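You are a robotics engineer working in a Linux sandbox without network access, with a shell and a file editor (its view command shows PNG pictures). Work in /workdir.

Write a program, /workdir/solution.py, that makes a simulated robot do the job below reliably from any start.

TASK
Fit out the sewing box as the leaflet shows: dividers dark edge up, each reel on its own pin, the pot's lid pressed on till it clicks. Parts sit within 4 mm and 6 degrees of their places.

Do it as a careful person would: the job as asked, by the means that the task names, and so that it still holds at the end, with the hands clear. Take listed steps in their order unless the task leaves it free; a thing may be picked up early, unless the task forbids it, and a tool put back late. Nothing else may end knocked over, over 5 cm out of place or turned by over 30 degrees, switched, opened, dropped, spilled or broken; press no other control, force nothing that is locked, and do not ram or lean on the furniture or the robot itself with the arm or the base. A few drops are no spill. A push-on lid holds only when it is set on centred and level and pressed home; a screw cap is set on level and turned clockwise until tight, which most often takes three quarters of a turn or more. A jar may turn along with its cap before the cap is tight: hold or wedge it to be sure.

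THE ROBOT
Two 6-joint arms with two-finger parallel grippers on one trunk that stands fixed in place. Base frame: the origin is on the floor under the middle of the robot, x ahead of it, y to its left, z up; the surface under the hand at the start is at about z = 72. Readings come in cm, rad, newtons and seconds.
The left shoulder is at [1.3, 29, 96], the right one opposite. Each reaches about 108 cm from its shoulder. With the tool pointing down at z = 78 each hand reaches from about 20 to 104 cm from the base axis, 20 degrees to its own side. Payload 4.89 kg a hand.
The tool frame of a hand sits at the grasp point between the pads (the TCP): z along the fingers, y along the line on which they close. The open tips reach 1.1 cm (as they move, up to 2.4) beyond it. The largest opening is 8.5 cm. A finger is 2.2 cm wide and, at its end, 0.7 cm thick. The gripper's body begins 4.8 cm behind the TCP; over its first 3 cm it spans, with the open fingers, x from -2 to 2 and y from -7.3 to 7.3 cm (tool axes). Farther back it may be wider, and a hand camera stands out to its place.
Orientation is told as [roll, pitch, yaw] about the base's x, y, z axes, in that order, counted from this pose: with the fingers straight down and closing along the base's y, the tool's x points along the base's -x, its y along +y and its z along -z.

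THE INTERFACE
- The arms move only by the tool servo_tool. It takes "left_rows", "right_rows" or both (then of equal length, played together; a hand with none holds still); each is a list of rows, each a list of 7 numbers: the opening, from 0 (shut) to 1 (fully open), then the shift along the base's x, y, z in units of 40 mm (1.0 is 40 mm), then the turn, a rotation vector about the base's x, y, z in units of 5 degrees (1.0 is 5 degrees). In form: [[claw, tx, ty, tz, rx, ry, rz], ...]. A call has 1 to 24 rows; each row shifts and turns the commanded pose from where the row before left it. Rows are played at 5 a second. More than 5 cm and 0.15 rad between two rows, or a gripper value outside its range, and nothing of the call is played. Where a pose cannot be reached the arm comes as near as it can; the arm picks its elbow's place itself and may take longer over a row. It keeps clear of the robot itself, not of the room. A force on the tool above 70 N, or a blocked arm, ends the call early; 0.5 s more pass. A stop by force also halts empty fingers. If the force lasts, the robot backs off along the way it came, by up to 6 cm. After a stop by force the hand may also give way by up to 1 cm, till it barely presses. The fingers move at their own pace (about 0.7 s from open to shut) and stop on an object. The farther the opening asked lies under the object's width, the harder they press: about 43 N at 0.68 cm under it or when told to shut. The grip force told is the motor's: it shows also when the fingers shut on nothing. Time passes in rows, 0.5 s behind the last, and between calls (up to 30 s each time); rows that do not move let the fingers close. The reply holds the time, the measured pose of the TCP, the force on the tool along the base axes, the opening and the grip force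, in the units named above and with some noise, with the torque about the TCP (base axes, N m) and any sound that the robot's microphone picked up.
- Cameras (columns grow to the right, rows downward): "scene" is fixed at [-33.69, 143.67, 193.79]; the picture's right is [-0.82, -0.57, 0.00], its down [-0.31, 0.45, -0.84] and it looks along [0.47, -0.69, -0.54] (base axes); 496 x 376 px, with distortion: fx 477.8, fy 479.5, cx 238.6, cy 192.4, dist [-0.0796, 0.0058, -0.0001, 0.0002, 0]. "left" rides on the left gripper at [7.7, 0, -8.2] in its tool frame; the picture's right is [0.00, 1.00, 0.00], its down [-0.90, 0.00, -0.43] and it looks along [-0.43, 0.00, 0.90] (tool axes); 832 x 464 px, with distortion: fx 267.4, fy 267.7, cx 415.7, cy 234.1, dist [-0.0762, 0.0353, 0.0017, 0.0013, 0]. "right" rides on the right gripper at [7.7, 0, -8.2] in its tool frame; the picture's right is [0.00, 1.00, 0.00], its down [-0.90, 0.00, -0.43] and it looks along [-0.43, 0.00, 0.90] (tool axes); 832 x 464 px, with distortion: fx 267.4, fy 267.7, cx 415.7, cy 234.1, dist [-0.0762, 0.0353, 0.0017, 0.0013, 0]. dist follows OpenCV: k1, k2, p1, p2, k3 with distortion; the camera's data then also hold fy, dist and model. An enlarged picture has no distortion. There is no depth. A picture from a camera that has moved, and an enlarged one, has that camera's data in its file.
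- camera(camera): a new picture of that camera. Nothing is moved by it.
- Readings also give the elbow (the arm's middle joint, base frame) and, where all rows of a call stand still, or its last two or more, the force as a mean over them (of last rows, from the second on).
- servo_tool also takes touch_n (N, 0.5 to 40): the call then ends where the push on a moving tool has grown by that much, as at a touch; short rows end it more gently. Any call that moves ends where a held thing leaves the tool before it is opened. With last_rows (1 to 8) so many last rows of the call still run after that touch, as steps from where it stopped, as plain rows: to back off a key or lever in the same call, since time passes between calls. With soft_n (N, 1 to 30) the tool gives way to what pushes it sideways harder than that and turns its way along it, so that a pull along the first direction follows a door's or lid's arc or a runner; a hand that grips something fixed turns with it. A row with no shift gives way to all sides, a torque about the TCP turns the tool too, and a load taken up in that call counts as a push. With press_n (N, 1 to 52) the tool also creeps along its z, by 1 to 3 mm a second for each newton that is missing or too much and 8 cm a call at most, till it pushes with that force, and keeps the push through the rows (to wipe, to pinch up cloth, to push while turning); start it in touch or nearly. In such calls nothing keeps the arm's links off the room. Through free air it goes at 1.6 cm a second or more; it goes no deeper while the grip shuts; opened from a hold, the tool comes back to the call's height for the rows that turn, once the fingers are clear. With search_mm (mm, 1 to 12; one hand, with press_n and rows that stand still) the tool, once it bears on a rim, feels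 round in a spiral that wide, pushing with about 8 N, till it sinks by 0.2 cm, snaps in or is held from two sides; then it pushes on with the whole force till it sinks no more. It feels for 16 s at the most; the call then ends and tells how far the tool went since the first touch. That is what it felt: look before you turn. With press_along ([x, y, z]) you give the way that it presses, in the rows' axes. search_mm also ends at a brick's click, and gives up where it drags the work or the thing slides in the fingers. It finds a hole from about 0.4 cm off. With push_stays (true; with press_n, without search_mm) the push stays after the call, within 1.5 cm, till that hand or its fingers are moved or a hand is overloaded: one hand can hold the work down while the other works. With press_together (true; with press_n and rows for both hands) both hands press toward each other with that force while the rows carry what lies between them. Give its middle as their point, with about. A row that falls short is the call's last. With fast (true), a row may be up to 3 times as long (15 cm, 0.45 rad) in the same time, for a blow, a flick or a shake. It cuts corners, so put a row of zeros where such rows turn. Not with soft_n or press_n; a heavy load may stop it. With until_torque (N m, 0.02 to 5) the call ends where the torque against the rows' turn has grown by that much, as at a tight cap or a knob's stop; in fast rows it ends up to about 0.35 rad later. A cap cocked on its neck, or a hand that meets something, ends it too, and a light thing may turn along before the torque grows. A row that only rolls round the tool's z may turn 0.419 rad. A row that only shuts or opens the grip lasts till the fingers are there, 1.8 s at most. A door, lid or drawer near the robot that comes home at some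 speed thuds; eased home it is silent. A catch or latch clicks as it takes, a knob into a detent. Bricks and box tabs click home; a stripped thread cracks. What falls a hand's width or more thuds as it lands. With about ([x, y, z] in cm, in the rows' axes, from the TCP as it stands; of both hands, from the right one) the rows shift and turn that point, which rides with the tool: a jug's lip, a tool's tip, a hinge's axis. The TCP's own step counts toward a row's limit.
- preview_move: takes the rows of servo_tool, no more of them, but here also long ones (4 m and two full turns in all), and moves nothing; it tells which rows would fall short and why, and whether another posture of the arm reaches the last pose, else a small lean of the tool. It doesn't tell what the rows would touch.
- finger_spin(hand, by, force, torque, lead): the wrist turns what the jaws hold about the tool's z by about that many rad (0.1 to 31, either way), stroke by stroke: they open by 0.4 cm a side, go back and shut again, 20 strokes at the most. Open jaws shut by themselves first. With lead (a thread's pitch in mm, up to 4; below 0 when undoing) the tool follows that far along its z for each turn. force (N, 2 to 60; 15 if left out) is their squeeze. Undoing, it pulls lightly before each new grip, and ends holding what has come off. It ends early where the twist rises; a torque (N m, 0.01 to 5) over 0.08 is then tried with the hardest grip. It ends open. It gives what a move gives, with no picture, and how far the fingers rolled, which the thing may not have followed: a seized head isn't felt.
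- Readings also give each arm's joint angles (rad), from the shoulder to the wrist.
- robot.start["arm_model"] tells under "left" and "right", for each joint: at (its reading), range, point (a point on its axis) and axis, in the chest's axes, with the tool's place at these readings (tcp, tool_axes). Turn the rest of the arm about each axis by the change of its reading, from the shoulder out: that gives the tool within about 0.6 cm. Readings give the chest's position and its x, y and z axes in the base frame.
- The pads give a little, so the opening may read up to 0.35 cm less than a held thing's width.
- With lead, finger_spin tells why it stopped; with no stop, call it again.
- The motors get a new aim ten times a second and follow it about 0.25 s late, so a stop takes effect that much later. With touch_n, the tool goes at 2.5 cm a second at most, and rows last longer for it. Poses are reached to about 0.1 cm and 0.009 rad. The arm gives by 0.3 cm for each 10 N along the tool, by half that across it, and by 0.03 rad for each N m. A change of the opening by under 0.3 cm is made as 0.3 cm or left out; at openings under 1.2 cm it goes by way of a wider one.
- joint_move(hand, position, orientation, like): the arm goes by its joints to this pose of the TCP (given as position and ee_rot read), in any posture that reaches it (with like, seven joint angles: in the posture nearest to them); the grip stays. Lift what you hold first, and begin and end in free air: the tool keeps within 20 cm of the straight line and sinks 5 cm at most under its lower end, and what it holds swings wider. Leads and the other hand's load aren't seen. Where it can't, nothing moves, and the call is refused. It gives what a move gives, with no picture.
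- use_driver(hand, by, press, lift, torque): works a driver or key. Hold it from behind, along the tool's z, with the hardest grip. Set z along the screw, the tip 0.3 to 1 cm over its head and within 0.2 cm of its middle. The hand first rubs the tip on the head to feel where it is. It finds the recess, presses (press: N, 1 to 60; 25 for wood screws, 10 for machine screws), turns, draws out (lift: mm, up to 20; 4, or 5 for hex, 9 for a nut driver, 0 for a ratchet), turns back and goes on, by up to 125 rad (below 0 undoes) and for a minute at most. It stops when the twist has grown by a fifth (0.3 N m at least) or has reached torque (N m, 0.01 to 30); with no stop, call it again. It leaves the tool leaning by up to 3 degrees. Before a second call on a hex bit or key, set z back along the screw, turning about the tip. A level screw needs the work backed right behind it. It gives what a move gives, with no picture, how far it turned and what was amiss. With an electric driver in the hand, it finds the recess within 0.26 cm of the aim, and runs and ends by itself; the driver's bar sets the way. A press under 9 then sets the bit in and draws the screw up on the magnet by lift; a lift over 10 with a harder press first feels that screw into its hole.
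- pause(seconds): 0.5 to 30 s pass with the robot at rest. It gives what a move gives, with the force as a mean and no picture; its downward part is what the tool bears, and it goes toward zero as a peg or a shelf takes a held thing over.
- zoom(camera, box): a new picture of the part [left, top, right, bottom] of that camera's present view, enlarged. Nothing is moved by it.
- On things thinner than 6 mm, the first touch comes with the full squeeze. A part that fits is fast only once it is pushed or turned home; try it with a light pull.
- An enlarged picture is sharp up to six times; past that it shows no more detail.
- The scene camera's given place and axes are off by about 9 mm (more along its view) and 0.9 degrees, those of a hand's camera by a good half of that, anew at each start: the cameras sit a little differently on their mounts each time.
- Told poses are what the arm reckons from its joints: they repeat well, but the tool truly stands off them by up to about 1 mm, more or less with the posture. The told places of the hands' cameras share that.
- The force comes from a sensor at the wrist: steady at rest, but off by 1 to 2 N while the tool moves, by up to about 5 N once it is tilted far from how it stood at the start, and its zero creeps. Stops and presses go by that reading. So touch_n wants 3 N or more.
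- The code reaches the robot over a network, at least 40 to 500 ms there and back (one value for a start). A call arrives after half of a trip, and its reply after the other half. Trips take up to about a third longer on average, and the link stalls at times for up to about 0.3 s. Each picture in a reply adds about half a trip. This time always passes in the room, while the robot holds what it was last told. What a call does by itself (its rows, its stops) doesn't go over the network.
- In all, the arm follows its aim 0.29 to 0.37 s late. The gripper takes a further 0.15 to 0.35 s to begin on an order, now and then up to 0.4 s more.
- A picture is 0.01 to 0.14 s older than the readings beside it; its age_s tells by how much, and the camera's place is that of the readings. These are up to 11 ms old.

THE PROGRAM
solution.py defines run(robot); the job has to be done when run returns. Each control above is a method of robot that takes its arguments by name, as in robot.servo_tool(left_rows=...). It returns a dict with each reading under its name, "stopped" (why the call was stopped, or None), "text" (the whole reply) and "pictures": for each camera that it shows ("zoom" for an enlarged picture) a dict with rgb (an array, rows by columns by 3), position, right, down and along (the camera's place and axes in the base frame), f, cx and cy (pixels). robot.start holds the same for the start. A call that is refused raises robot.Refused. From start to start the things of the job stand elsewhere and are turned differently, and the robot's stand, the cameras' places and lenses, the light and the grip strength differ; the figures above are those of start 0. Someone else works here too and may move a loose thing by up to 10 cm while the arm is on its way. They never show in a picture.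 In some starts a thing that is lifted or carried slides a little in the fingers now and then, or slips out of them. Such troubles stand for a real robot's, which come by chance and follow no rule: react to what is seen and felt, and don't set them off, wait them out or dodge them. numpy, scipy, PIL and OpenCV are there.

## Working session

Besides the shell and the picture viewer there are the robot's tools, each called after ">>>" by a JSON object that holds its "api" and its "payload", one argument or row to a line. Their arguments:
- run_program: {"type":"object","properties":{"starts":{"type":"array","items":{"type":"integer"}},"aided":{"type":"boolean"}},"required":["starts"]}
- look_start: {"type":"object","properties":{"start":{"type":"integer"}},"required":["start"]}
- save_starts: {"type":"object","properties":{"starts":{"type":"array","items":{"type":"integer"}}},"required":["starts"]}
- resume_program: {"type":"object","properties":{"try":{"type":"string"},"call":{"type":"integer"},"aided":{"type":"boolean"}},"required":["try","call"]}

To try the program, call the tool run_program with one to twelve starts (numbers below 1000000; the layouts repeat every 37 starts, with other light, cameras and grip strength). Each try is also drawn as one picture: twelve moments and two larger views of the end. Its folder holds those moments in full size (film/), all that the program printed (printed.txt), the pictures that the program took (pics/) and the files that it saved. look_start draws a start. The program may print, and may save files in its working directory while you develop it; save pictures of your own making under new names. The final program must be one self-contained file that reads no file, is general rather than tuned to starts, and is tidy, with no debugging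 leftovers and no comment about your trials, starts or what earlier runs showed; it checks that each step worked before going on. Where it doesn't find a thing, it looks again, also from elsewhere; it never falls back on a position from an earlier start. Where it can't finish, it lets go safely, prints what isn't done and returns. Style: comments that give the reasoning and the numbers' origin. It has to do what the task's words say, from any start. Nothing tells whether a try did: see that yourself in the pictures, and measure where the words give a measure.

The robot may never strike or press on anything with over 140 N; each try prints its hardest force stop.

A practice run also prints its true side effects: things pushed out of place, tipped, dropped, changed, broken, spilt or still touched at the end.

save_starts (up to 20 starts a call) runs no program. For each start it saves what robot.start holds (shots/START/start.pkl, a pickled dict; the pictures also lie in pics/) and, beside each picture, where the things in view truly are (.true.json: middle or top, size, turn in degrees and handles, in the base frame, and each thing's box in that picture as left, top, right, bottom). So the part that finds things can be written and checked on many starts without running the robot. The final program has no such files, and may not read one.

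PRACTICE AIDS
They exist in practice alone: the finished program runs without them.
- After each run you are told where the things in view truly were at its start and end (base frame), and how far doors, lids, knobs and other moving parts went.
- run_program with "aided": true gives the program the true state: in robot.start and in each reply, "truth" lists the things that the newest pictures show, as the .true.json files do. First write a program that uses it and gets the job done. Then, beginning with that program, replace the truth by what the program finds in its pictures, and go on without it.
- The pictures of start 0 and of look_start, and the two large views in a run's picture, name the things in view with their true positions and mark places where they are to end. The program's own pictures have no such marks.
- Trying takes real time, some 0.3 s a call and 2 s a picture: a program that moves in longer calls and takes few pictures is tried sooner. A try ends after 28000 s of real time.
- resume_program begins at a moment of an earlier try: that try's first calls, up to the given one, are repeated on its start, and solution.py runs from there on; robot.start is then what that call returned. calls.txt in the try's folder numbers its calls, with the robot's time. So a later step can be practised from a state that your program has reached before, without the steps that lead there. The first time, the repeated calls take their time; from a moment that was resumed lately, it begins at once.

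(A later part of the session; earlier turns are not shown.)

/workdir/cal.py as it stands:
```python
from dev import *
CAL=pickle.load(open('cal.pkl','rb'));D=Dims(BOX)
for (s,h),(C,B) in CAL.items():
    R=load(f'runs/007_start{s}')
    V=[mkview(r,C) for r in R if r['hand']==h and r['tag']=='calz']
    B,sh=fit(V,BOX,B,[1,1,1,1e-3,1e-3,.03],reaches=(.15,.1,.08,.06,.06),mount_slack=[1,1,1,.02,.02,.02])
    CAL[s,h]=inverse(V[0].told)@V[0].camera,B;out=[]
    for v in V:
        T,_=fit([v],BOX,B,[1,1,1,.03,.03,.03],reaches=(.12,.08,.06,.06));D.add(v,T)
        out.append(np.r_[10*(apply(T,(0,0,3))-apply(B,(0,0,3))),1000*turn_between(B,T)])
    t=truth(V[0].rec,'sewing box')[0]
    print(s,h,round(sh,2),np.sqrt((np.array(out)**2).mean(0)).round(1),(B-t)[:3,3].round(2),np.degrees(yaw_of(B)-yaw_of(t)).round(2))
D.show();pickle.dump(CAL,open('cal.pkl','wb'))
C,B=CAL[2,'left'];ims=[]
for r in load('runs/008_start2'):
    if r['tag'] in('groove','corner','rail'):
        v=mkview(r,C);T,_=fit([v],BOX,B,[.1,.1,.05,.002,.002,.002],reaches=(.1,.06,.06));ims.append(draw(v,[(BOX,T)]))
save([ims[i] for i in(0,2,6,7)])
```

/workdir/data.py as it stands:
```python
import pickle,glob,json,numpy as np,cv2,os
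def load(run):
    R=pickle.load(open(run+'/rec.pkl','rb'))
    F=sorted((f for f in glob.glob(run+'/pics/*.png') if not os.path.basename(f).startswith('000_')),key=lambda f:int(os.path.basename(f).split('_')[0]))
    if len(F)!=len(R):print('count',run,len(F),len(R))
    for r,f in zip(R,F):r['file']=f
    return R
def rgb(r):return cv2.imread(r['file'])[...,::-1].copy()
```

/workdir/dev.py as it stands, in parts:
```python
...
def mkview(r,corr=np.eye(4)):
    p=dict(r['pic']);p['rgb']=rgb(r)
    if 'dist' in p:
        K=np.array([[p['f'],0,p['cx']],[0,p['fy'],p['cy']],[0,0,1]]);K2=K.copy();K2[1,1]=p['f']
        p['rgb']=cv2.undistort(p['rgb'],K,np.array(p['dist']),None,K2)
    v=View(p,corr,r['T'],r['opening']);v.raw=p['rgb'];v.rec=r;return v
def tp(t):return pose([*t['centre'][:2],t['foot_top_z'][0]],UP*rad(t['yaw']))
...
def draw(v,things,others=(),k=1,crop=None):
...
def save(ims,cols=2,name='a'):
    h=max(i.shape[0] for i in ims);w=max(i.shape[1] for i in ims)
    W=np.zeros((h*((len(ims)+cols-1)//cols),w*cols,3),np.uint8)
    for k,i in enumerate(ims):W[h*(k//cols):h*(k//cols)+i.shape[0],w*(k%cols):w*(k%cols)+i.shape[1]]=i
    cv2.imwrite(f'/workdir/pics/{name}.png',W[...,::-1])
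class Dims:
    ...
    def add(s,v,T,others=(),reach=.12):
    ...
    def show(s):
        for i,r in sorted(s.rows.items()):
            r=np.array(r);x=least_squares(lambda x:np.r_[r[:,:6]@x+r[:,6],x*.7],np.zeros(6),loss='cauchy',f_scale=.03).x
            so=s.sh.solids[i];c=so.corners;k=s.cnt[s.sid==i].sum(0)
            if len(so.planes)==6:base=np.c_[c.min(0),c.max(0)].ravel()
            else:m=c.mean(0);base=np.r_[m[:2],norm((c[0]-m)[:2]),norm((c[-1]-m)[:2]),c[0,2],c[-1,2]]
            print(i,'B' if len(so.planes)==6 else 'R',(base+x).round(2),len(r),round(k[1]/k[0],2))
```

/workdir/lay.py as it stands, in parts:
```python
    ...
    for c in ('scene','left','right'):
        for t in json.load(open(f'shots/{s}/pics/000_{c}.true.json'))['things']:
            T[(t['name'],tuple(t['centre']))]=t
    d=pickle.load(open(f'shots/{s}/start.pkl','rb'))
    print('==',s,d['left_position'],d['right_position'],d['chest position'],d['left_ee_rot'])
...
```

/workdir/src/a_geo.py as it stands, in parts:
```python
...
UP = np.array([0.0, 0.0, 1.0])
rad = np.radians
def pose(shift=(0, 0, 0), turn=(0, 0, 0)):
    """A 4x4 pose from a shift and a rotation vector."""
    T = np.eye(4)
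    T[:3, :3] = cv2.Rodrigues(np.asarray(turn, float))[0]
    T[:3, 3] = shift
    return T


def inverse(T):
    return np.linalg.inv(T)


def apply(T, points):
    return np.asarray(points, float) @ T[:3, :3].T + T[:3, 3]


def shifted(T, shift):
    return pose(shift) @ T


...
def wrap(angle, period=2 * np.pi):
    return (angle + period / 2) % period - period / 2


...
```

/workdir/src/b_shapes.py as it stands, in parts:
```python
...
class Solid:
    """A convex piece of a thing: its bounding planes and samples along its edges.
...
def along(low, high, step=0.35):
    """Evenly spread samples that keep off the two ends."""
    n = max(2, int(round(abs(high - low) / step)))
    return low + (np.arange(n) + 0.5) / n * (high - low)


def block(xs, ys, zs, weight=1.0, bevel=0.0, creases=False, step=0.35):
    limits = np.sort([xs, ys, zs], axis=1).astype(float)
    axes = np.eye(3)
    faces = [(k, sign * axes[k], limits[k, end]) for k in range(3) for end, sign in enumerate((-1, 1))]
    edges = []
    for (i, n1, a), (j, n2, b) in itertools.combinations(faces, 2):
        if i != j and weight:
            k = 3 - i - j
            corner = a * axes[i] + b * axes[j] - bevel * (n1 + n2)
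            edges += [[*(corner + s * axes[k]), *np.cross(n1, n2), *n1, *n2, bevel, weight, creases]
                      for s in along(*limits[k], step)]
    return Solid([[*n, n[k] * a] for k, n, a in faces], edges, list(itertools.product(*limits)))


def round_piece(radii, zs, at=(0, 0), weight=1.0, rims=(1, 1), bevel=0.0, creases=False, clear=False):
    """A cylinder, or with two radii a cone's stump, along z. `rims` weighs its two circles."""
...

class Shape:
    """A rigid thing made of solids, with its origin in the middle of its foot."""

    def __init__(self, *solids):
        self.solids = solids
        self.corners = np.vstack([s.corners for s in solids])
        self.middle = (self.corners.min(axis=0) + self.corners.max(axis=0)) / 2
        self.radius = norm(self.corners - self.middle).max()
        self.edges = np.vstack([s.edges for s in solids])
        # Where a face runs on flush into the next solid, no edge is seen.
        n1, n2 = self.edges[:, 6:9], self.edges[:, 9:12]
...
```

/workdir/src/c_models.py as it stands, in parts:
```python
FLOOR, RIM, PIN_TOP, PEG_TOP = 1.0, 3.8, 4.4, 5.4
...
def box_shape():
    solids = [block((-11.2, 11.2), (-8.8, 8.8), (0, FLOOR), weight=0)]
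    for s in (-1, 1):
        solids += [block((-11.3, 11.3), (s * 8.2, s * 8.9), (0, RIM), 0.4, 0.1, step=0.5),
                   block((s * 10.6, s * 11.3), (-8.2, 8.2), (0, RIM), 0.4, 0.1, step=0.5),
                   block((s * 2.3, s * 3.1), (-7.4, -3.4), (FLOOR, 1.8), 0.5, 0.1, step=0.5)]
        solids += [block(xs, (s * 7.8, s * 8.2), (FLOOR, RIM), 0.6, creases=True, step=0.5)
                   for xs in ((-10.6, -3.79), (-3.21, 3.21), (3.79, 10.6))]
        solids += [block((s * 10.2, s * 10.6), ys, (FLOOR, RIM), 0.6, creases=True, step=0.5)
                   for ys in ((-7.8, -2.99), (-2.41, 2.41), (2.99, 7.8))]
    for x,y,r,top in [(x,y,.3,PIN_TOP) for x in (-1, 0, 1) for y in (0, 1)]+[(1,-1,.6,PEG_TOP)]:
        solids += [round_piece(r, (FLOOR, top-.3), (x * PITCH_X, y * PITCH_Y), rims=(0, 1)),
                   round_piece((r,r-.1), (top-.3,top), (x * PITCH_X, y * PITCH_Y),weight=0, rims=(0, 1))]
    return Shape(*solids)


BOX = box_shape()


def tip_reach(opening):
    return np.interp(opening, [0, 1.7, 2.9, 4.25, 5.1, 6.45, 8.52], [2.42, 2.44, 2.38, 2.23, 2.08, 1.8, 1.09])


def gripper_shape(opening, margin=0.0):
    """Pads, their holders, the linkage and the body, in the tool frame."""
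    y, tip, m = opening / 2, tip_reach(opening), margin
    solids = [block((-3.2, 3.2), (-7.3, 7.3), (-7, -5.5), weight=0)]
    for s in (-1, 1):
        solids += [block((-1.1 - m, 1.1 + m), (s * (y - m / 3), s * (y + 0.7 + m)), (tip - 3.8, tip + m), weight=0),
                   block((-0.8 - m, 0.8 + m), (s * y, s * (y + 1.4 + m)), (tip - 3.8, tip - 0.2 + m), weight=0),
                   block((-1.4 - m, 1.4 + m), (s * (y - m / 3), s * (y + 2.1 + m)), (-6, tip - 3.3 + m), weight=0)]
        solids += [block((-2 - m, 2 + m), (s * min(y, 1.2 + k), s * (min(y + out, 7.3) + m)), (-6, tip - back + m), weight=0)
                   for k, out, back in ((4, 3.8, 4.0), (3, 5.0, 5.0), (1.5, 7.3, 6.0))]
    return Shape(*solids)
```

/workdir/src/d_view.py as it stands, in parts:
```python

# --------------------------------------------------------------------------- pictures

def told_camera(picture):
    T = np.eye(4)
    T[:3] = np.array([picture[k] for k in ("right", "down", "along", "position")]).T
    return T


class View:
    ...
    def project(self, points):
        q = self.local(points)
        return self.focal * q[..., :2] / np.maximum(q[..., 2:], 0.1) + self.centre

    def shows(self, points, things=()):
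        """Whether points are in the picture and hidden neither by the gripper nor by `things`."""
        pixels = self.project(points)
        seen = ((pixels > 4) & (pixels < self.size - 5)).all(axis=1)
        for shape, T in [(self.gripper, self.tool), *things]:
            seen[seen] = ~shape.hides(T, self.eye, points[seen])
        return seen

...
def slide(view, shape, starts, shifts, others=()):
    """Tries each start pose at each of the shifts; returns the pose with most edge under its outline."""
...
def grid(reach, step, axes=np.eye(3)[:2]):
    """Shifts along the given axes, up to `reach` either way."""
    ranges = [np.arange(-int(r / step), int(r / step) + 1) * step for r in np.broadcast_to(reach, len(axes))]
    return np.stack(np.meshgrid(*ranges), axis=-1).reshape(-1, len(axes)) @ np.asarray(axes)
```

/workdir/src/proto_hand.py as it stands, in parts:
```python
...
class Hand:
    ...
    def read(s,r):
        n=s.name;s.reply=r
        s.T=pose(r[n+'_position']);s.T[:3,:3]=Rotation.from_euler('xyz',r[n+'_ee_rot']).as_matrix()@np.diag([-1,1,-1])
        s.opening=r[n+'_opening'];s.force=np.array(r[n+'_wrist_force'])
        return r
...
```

View /workdir/pics/a.png

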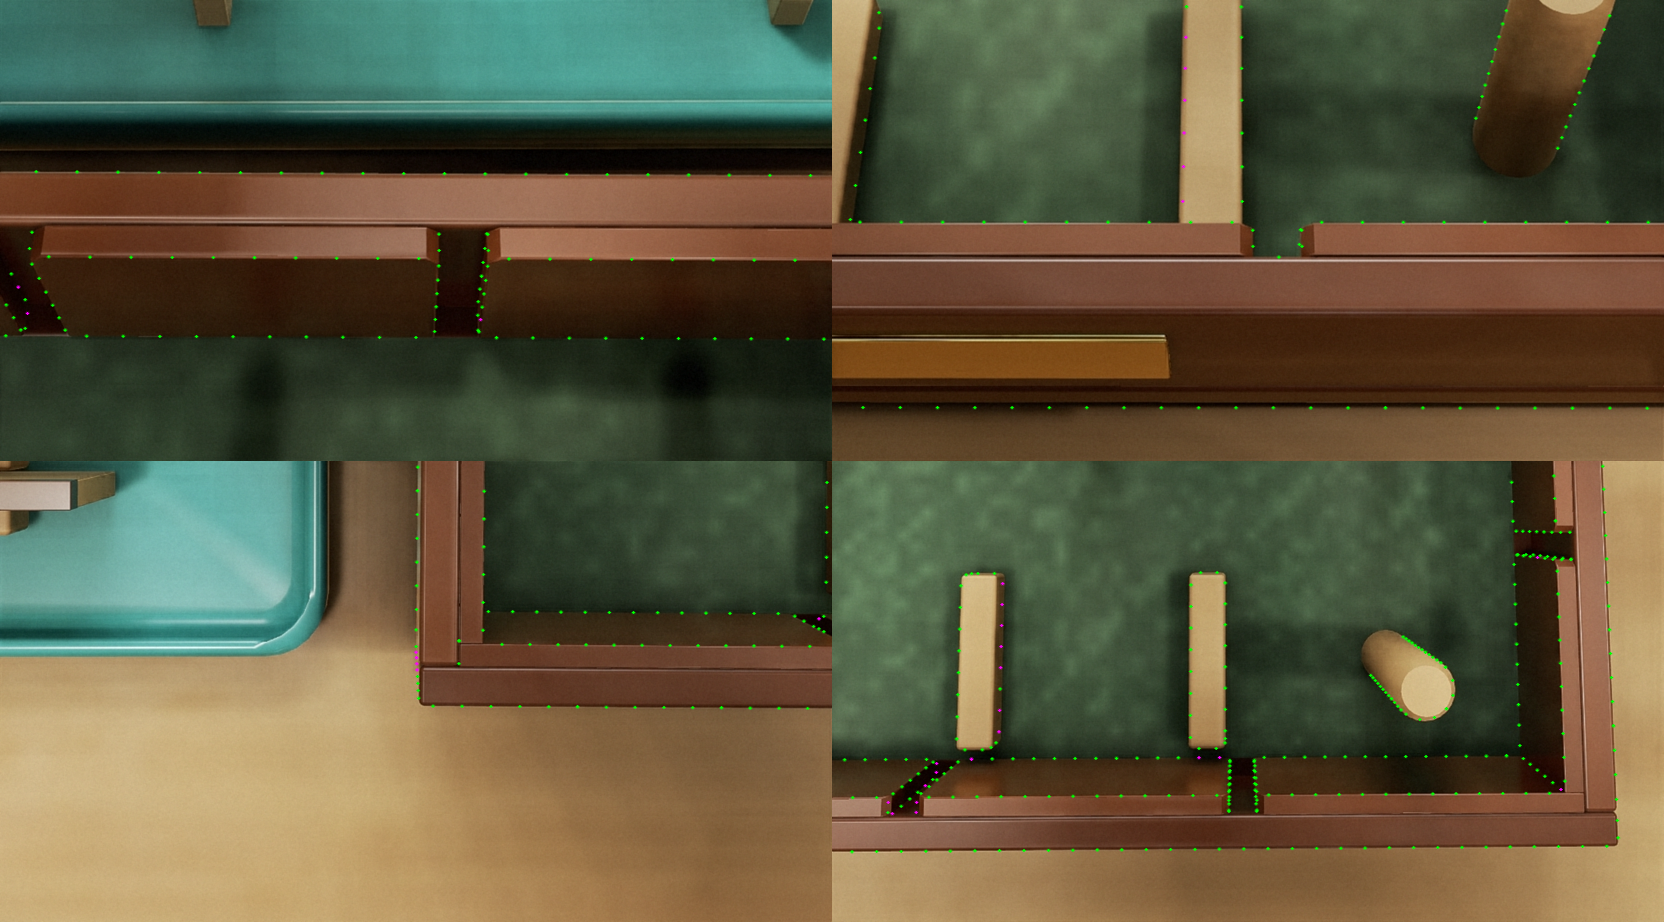

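```bash
cd /workdir && cat > t.py <<'E'
from dev import *
ims=[]
for s in range(37):
    S=pickle.load(open(f'shots/{s}/start.pkl','rb'));TR=[]
    for c in('left','right','scene'):
        j=json.load(open(f'shots/{s}/pics/000_{c}.true.json'));TR+=j if isinstance(j,list) else j['things']
    B=tp([t for t in TR if t['name']=='sewing box'][0])
    best=None
    for c in('left','right','scene'):
        p=S['pictures'][c];C=told_camera(p)
        u,z=np.meshgrid(np.linspace(-9,25,272),np.linspace(12,-1,104))
        P=apply(B,np.stack([u,19.5+z*.2,z],-1));q=apply(inverse(C),P);n=q[...,:2]/q[...,2:];r2=(n**2).sum(-1,keepdims=True)
        px=(n*(1+p['dist'][0]*r2+p['dist'][1]*r2**2)*p['f']+[p['cx'],p['cy']]).astype(np.float32)
        im=cv2.remap(p['rgb'],px,None,cv2.INTER_CUBIC)
        e=apply(inverse(B),C[:3,3]);a=cv2.contourArea(px[[0,0,-1,-1],[0,-1,-1,0]])
        sc=(im.max(2)>35).mean()**6*min(a,3e4)**.5*(e[1]<15)
        if best is None or sc>best[0]:best=sc,im
    im=best[1].copy();cv2.putText(im,str(s),(2,14),0,.5,(0,0,255),2);ims.append(im)
save(ims,6)
E
python t.py
```

```text
(no output)
```

View /workdir/pics/a.png

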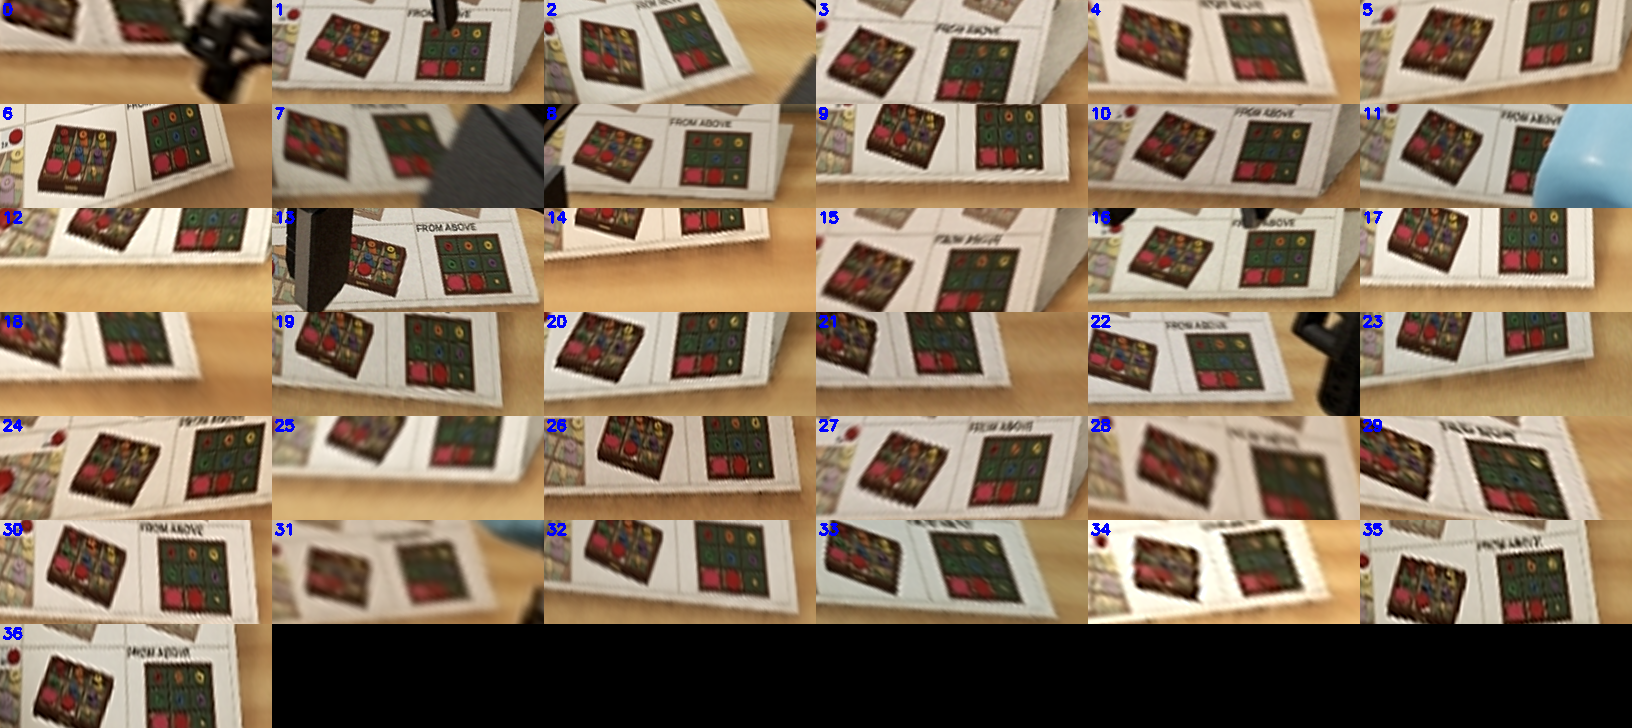

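```bash
cd /workdir && python - <<'E'
s=open('src/b_shapes.py').read()
s=s.replace('''def block(xs, ys, zs, weight=1.0, bevel=0.0, creases=False, step=0.35):
''','''def block(xs, ys, zs, weight=1.0, bevel=0.0, creases=False, step=0.35, foot=1.0):
    """A cuboid. `foot` weighs its lower edges, which shadows blur."""
''').replace('''        if i != j and weight:
''','''        w = weight * (foot if n2[2] < 0 else 1)
        if i != j and w:
''').replace("*n1, *n2, bevel, weight, creases]","*n1, *n2, bevel, w, creases]")
s=s.replace('''

class Shape:''','''

def marking(points, tangents, facing, weight):
    """Edges drawn on a face; they fill no space."""
    edges = [[*p, *t, *facing, *facing, 0, weight, True] for p, t in zip(points, tangents)]
    return Solid([[0, 0, 0, -1e3]], edges, points, clear=True)


def circle(radius, z, step=0.3):
    angles = along(0, 2 * np.pi, min(0.6, step / radius))
    return np.c_[radius * np.cos(angles), radius * np.sin(angles), np.full(len(angles), z)]


def ring(radius, z, weight=1.0):
    points = circle(radius, z)
    return marking(points, np.cross(UP, points) / radius, UP, weight)


class Shape:''')
open('src/b_shapes.py','w').write(s)
s=open('src/c_models.py').read()
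s=s.replace("(0, RIM), 0.4, 0.1, step=0.5)","(0, RIM), 0.4, 0.1, step=0.5, foot=0)").replace("(s * 2.3, s * 3.1), (-7.4, -3.4), (FLOOR, 1.8), 0.5, 0.1, step=0.5)","(s * 2.28, s * 3.08), (-7.38, -3.4), (FLOOR, 1.85), 0.5, 0.1, step=0.5, foot=0)").replace("(x,y,.3,PIN_TOP)","(x,y,.32,PIN_TOP)").replace("top-.3","top-.25")
s=s.replace('''BOX = box_shape()
''','''BOX = box_shape()


def divider_shape(half, notch, notches_up):
    ys, cut = (-0.25, 0.25), 0.44 if notches_up else 0.29
    spans = [(-half, -notch - cut), (cut - notch, notch - cut), (notch + cut, half)]
    tops, feet = (spans, [(-half, half)]) if notches_up else ([(-half, half)], spans)
    solids = [block(xs, ys, (1.4, 2.8), creases=True, foot=0) for xs in tops]
    solids += [block(xs, ys, (0, 1.4), 0.3) for xs in feet]
    solids += [marking([(x, y, 2.8) for y in along(-0.2, 0.2, 0.1)], [(0, 1, 0)] * 4, UP, 2) for x in np.ravel(tops)]
    return Shape(*solids)


LONG, SHORT = divider_shape(10.55, 3.5, True), divider_shape(8.15, 2.7, False)
REEL = Shape(round_piece(1.45, (4.1, 4.4), weight=0, rims=(0, 1), creases=True),
             round_piece(1.4, (0.3, 4.1), weight=0.6, rims=(0, 0)), round_piece(1.45, (0, 0.3), weight=0, rims=(0.6, 0)),
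             ring(1.3, 4.4), ring(0.4, 4.4, 2))
CUSHION = Shape(block((-3.1, 3.1), (-2.3, 2.3), (0, 4), bevel=0.15, foot=0.6),
                block((-2.95, 2.95), (-1.5, 1.5), (4, 4.8), weight=0), block((-2.3, 2.3), (-2.15, 2.15), (4, 4.8), weight=0),
                block((-2.3, 2.3), (-1.6, 1.6), (4, 5.5), weight=0))
POT = Shape(round_piece(2.15, (0, 4.0), rims=(0.7, 1)), ring(1.9, 4.2, 0.7))
THIMBLE = Shape(round_piece((0.9, 0.85), (0, 1.7), rims=(1, 1)), round_piece((0.85, 0.62), (1.7, 2.2), weight=0, rims=(0, 1), creases=True))
LID = Shape(round_piece(2.45, (0, 0.95), weight=0.3, rims=(0.3, 0)), round_piece((2.45,2.36), (0.95, 1.1), weight=0, rims=(0, 1), creases=True))
''')
open('src/c_models.py','w').write(s)
E
python cal.py | head -9
cat > t.py <<'E'
from dev import *
CAL=pickle.load(open('cal.pkl','rb'))
K={'long':LONG,'short':SHORT,'reel':REEL,'pincu':CUSHION,'pot lid':LID,'pot':POT,'thimble':THIMBLE}
D={k:Dims(v) for k,v in K.items()};ims=[];Z={k:[] for k in K}
def kind(n):return next((k for k in K if k in n),None)
for run,s in [('008',2)]+[('007',s) for s in(1,2,4,8,24,36)]:
    for r in load(f'runs/{run}_start{s}'):
        if r['tag'].split()[0] not in('trayz','prez','part'):continue
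        v=mkview(r,CAL[s,r['hand']][0]);dz=CAL[s,r['hand']][1][2,3]-72
        th=[(kind(t['name']),shifted(tp(t),UP*dz)) for t in r['truth'] if kind(t['name']) and t['tilt']<2 and t['foot_top_z'][0]<72.7]
        for k,T in th:
            o=[(K[j],X) for j,X in th if X is not T]
            if not v.shows(apply(T,K[k].corners)).mean()>.6:continue
            T1,sc=slide(v,K[k],[T@pose(turn=UP*a) for a in((-.01,0,.01) if k in('long','short') else (0,))],grid(.3,.05),o)
            T1,sh=fit([v],K[k],T1,[.3,.3,.003,1e-4,1e-4,.02],o,reaches=(.12,.08,.06,.06))
            D[k].add(v,T1,o,.1);Z[k].append([*(T1-T)[:2,3],sh])
            if r['tag'].startswith('part') and kind(r['tag'])==k:ims.append(draw(v,[(K[k],T1)],o)[:,200:-200])
for k in K:print(k,np.median(Z[k],0),np.std(Z[k],0));D[k].show()
save(ims,4)
E
python t.py
```

```text
1 left 0.88 [0.2 0.2 0.2 1.3 1.2 0.7] [-0.04  0.03 -0.05] -0.36
1 right 0.9 [0.2 0.2 0.1 1.5 1.1 0.6] [-0.07  0.05 -0.03] -0.39
2 left 0.9 [0.1 0.  0.2 1.1 1.5 0.3] [-0.02  0.04  0.01] -0.54
4 right 0.91 [0.1 0.2 0.3 2.1 1.  0.7] [ 0.01 -0.08  0.07] 0.36
8 left 0.9 [0.1 0.1 0.2 2.  0.9 0.3] [0.08 0.01 0.03] -0.36
8 right 0.88 [0.1 0.1 0.1 2.  0.8 0.5] [ 0.04 -0.05  0.12] -0.48
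24 left 0.89 [0.1 0.  0.1 1.  1.3 0.3] [-0.03  0.04  0.17] 0.06
24 right 0.89 [0.1 0.2 0.1 1.8 1.5 0.5] [-0.03  0.05 -0.15] -0.34
36 left 0.89 [0.1 0.1 0.2 1.7 1.9 0.4] [ 0.06 -0.   -0.01] 0.12
long [ 0.033 -0.013  0.916] [0.067 0.036 0.059]
0 B [-10.54  -3.95  -0.25   0.25   1.4    2.8 ] 1553 0.86
1 B [-3.05  3.02 -0.25  0.25  1.4   2.8 ] 1477 0.82
2 B [ 3.92 10.54 -0.25  0.25  1.4   2.8 ] 1343 0.81
3 B [-10.53  10.52  -0.26   0.27   0.04   1.35] 2148 0.84
4 R [-10.55  -0.     0.15   0.15   2.8    2.75] 116 1.0
5 R [-3.96 -0.    0.15  0.15  2.8   2.83] 128 0.97
6 R [-3.05 -0.    0.15  0.15  2.8   2.8 ] 128 1.0
7 R [ 3.03 -0.    0.15  0.15  2.8   2.78] 128 0.69
8 R [ 3.96 -0.    0.15  0.15  2.8   2.8 ] 128 0.99
9 R [10.56 -0.    0.15  0.15  2.8   2.78] 80 0.86
short [ 0.037 -0.009  0.94 ] [0.067 0.062 0.129]
0 B [-8.15  8.13 -0.25  0.25  1.4   2.8 ] 4927 0.84
1 B [-8.14 -3.01 -0.26  0.26  0.03  2.15] 1227 0.82
2 B [-2.4   2.38 -0.26  0.26  0.05  2.66] 1076 0.89
3 B [ 3.01  8.12 -0.26  0.27  0.06  1.42] 1005 0.72
4 R [-8.15 -0.    0.15  0.15  2.8   2.77] 220 1.0
5 R [ 8.14 -0.    0.15  0.15  2.8   2.78] 128 0.91
reel [ 0.018 -0.018  0.856] [0.056 0.053 0.086]
0 R [0.   0.   1.45 1.48 4.1  4.41] 2409 0.8
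1 R [ 0.   -0.    1.43  1.42  0.3   4.1 ] 1374 0.82
2 R [ 0.   -0.    1.46  1.45 -0.02  0.3 ] 1124 0.8
3 R [ 0.   -0.    1.31  1.3   4.4   4.44] 2173 0.88
4 R [-0.   -0.    0.38  0.37  4.4   4.43] 828 0.62
pincu [0.052 0.03  0.964] [0.064 0.08  0.046]
0 B [-3.09  3.1  -2.3   2.3   0.    3.99] 709 0.92
pot lid [0.018 0.025 0.835] [0.044 0.059 0.05 ]
0 R [ 0.01  0.01  2.4   2.35 -0.08  0.95] 378 0.42
1 R [-0.01 -0.    2.45  2.38  0.95  1.1 ] 758 0.84
pot [0.021 0.006 0.643] [0.066 0.078 0.091]
0 R [-0.01  0.02  2.16  2.16 -0.04  4.04] 848 0.79
1 R [-0.01 -0.01  1.87  1.87  4.2   4.12] 554 0.4
thimble [-0.01   0.036  0.819] [0.062 0.057 0.047]
0 R [-0.   -0.    0.91  0.84  0.03  1.72] 500 0.87
1 R [ 0.01 -0.01  0.85  0.64  1.7   2.21] 293 0.87/workdir/dev.py:43: RuntimeWarning: divide by zero encountered in scalar divide
  c=so.corners.mean(0);rd=(p-c)*[1,1,0];rd/=norm(rd);z0,z1=so.corners[:,2].min(),so.corners[:,2].max();t=np.clip((p[2]-z0)/(z1-z0),0,1)
```

View /workdir/pics/a.png

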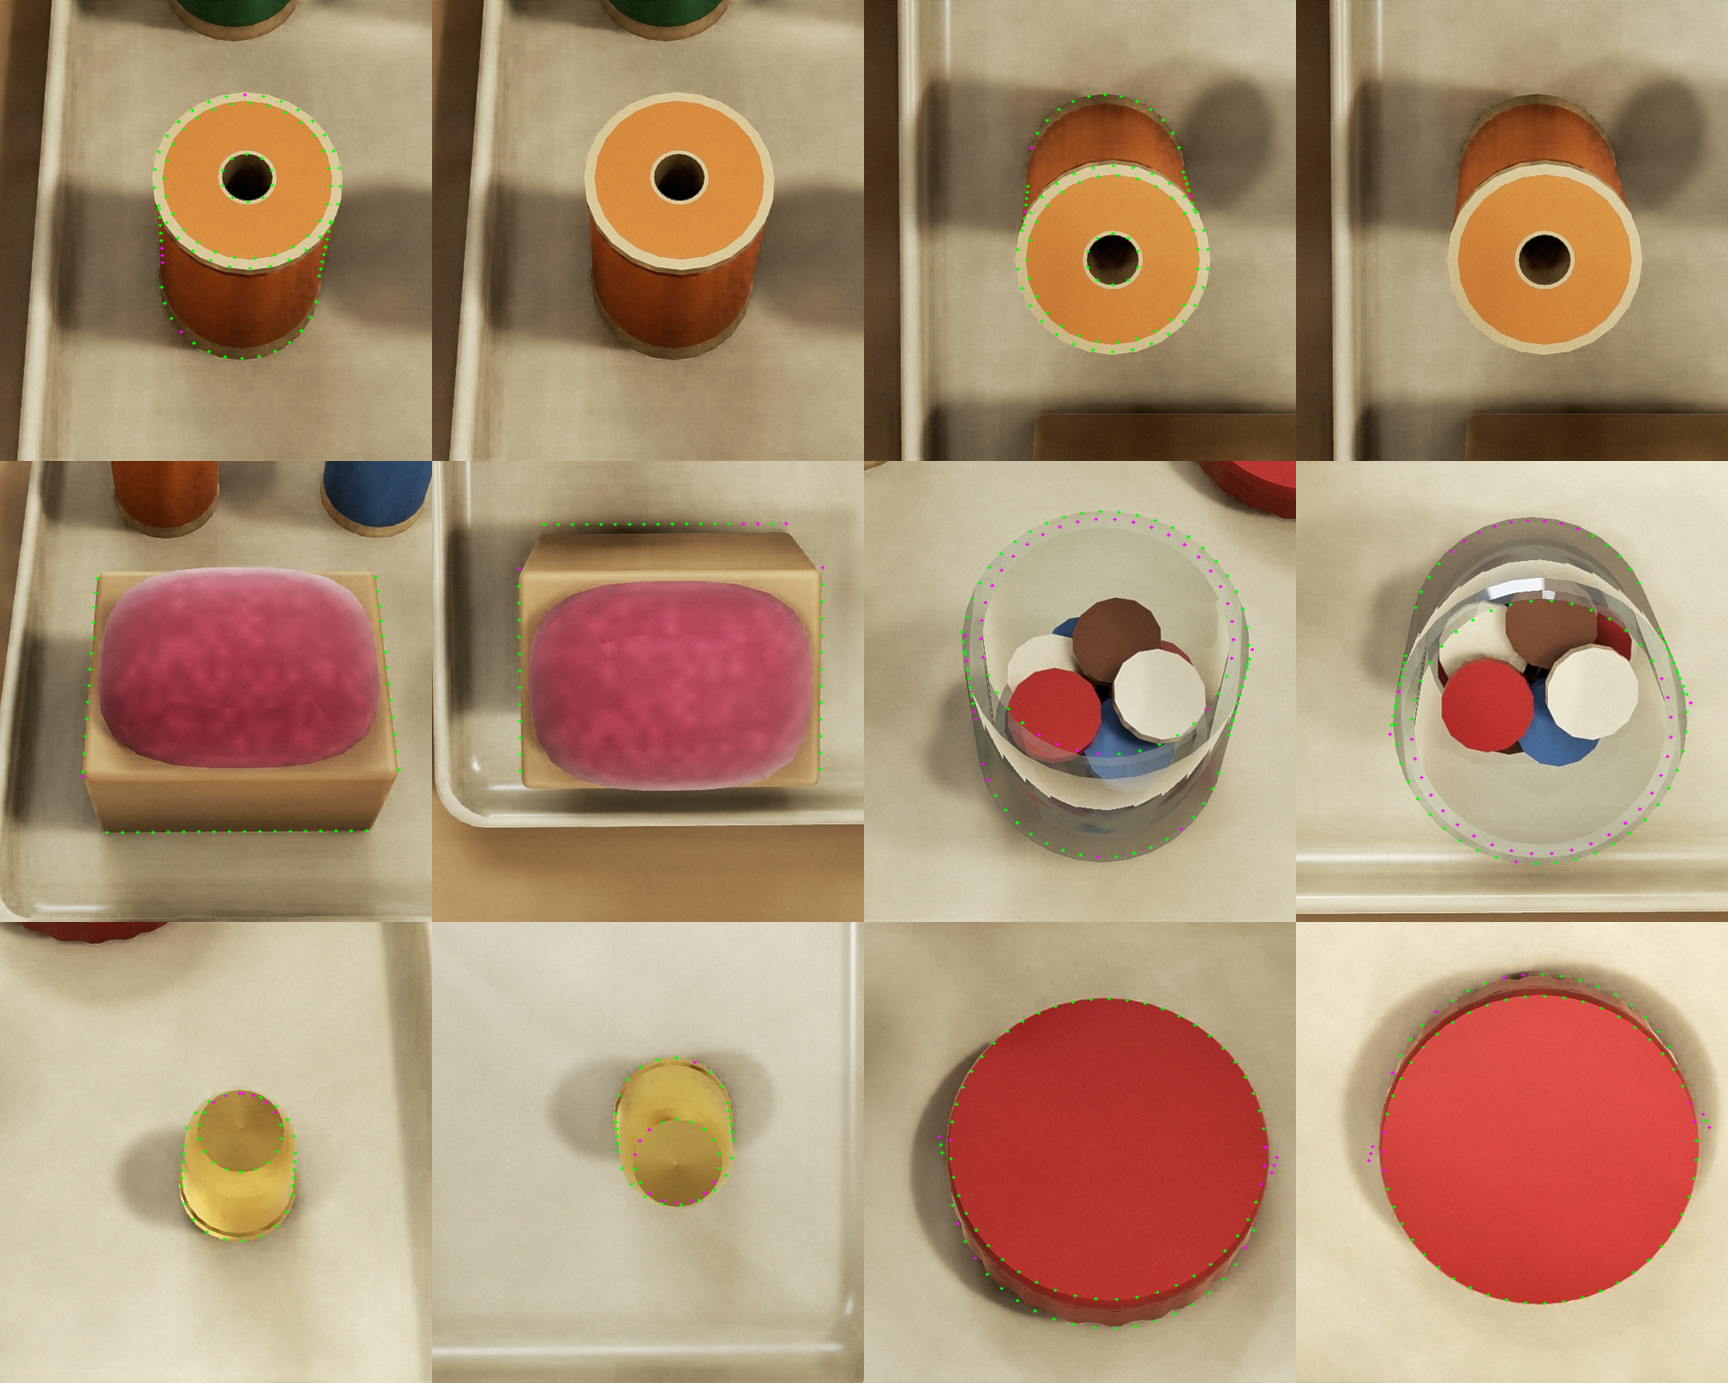

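```bash
cd /workdir && cat > t.py <<'E'
from dev import *
CAL=pickle.load(open('cal.pkl','rb'))
S=pickle.load(open('shots/0/start.pkl','rb'));print(S['arm_model']['left']['range'],S['arm_model']['right']['range'],list(S))
K={'long':LONG,'short':SHORT,'reel':REEL,'pincu':CUSHION,'pot lid':LID,'pot':POT,'thimble':THIMBLE,'box':BOX}
def kind(n):return next((k for k in K if k in n),None)
line=lambda xs,y,z:np.array([(x,y,z) for x in xs])
PR={'long':{'top':line([-9,-7,-5,-2,0,2,5,7,9],0,2.8),'side':np.r_[line([-9,-2,0,2,9],.26,1.5),line([-9,-2,0,2,9],-.26,1.5)]},'reel':{'top':circle(.85,4.42,.6),'side':circle(1.45,2.5,.6),'ring':circle(1.38,4.42,.6),'hole':circle(.1,4.42)},'pincu':{'top':circle(1.2,5.55,.6)},'pot lid':{'top':circle(1.5,1.1,.6)},'thimble':{'top':np.r_[circle(.4,2.2),circle(.88,1.2)]},
'box':{'rim':np.r_[line(range(-10,11,2),8.5,3.8),line(range(-10,11,2),-8.5,3.8)],'felt':np.r_[line([-5,-2,2,5],1.5,1),line([-5,-2,2,5],-1.5,1)],'table':line(range(-10,10),-12,0)}}
A={}
for s in(1,2,4,8,24,36):
    for r in load(f'runs/007_start{s}'):
        if r['tag'].split()[0] not in('trayz','prez','calz','survey','heldz'):continue
        if (s,r['hand']) not in CAL:continue
        v=mkview(r,CAL[s,r['hand']][0]);hsv=cv2.cvtColor(v.image/255,cv2.COLOR_RGB2HSV)
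        th=[(t['name'],tp(t)) for t in r['truth'] if kind(t['name']) and t['tilt']<2]
        for n,T in th:
            for g,P in PR.get(kind(n),{}).items():
                P=apply(T,P);P=P[v.shows(P,[(K[kind(j)],X) for j,X in th])]
                q=v.project(P).round().astype(int);A.setdefault((n if g not in('ring','hole') else '',g),[]).extend(hsv[q[:,1],q[:,0]])
for k,a in sorted(A.items()):
    a=np.array(a);m=np.degrees(np.angle(np.exp(1j*rad(a[:,0])).mean()));a[:,0]=m+wrap(a[:,0]-m,360)
    print(k,len(a),*np.percentile(a*[1,100,100],[3,20,50,80,97],axis=0).T.round().astype(int))
E
python t.py
```

```text
[[-2.96706, 2.96706], [-1.65806, 1.95477], [0.0, 0.0], [0.03491, 2.86234], [-1.15192, 4.76475], [-2.96706, 2.96706], [-3.05433, 3.05433]] [[-2.96706, 2.96706], [-1.65806, 1.95477], [0.0, 0.0], [0.03491, 2.86234], [-1.15192, 4.76475], [-2.96706, 2.96706], [-3.05433, 3.05433]] ['stopped', 'text', 'time', 'left_position', 'left_ee_rot', 'left_wrist_force', 'left_wrist_torque', 'left_opening', 'left_gripper_force', 'left_joint angles', 'left_elbow', 'right_position', 'right_ee_rot', 'right_wrist_force', 'right_wrist_torque', 'right_opening', 'right_gripper_force', 'right_joint angles', 'right_elbow', 'chest position', 'chest axes', 'pictures', 'arm_model']
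('', 'hole') 3650 [-141   17   30   35   80] [11 45 67 82 92] [ 2  9 28 56 80]
('', 'ring') 5158 [-35  28  37  45 196] [ 9 24 35 50 67] [35 63 76 87 97]
('blue cotton reel', 'side') 501 [-326 -318 -148 -146 -140] [ 3 16 40 49 60] [ 7 27 36 54 87]
('blue cotton reel', 'top') 541 [-155 -152 -150 -146 -143] [11 31 45 53 58] [44 57 69 77 82]
('brass thimble', 'top') 743 [17 37 40 44 60] [ 2 32 57 67 94] [ 3 56 74 85 99]
('button pot lid', 'top') 687 [-1  2  3  4  6] [35 60 71 73 77] [57 70 76 82 87]
('green cotton reel', 'side') 759 [ 39  68 104 109 115] [22 35 50 55 67] [10 22 32 45 77]
('green cotton reel', 'top') 713 [ 75 108 119 124 130] [33 37 39 41 45] [34 55 64 70 77]
('long divider', 'side') 599 [ 23  33  43  48 137] [18 36 44 63 79] [12 23 34 42 66]
('long divider', 'top') 1011 [17 20 21 28 68] [18 41 51 61 71] [17 25 31 39 67]
('orange cotton reel', 'side') 836 [14 20 21 26 37] [24 52 82 88 93] [13 37 54 71 85]
('orange cotton reel', 'top') 890 [22 29 34 35 37] [50 62 66 70 75] [ 60  82  89  95 100]
('pincushion block', 'top') 555 [-12 -10  -9  -5  12] [21 35 54 62 70] [40 60 75 83 90]
('purple cotton reel', 'side') 661 [-59 -45 -36   9  38] [20 30 37 40 58] [ 5 27 35 49 77]
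('purple cotton reel', 'top') 608 [-87 -70 -61 -46  17] [20 25 29 34 38] [36 54 67 73 81]
('red cotton reel', 'side') 453 [ 1  3  5 18 36] [29 53 82 86 92] [10 34 48 58 79]
('red cotton reel', 'top') 514 [ 0  2  3 10 18] [52 65 70 75 81] [41 61 71 81 86]
('sewing box', 'felt') 891 [ 30  92  99 104 108] [22 27 29 32 61] [ 4 29 40 49 59]
('sewing box', 'rim') 2208 [18 19 20 21 26] [25 46 58 63 68] [36 45 55 64 78]
('sewing box', 'table') 1141 [29 31 34 36 37] [43 45 48 53 60] [50 61 73 81 88]
('sewing box leaflet', 'felt') 215 [-146    3   31   39   58] [ 9 13 42 65 75] [21 32 51 84 92]
('sewing box leaflet', 'rim') 533 [-6 21 33 37 45] [ 8 11 19 56 66] [23 39 68 90 97]
('sewing box leaflet', 'table') 828 [34 35 37 38 40] [43 46 47 49 51] [68 74 80 84 90]
('yellow cotton reel', 'side') 432 [29 38 40 42 44] [35 61 76 81 90] [11 43 64 72 83]
('yellow cotton reel', 'top') 439 [41 46 49 50 53] [45 50 58 65 70] [56 74 84 92 99]
```

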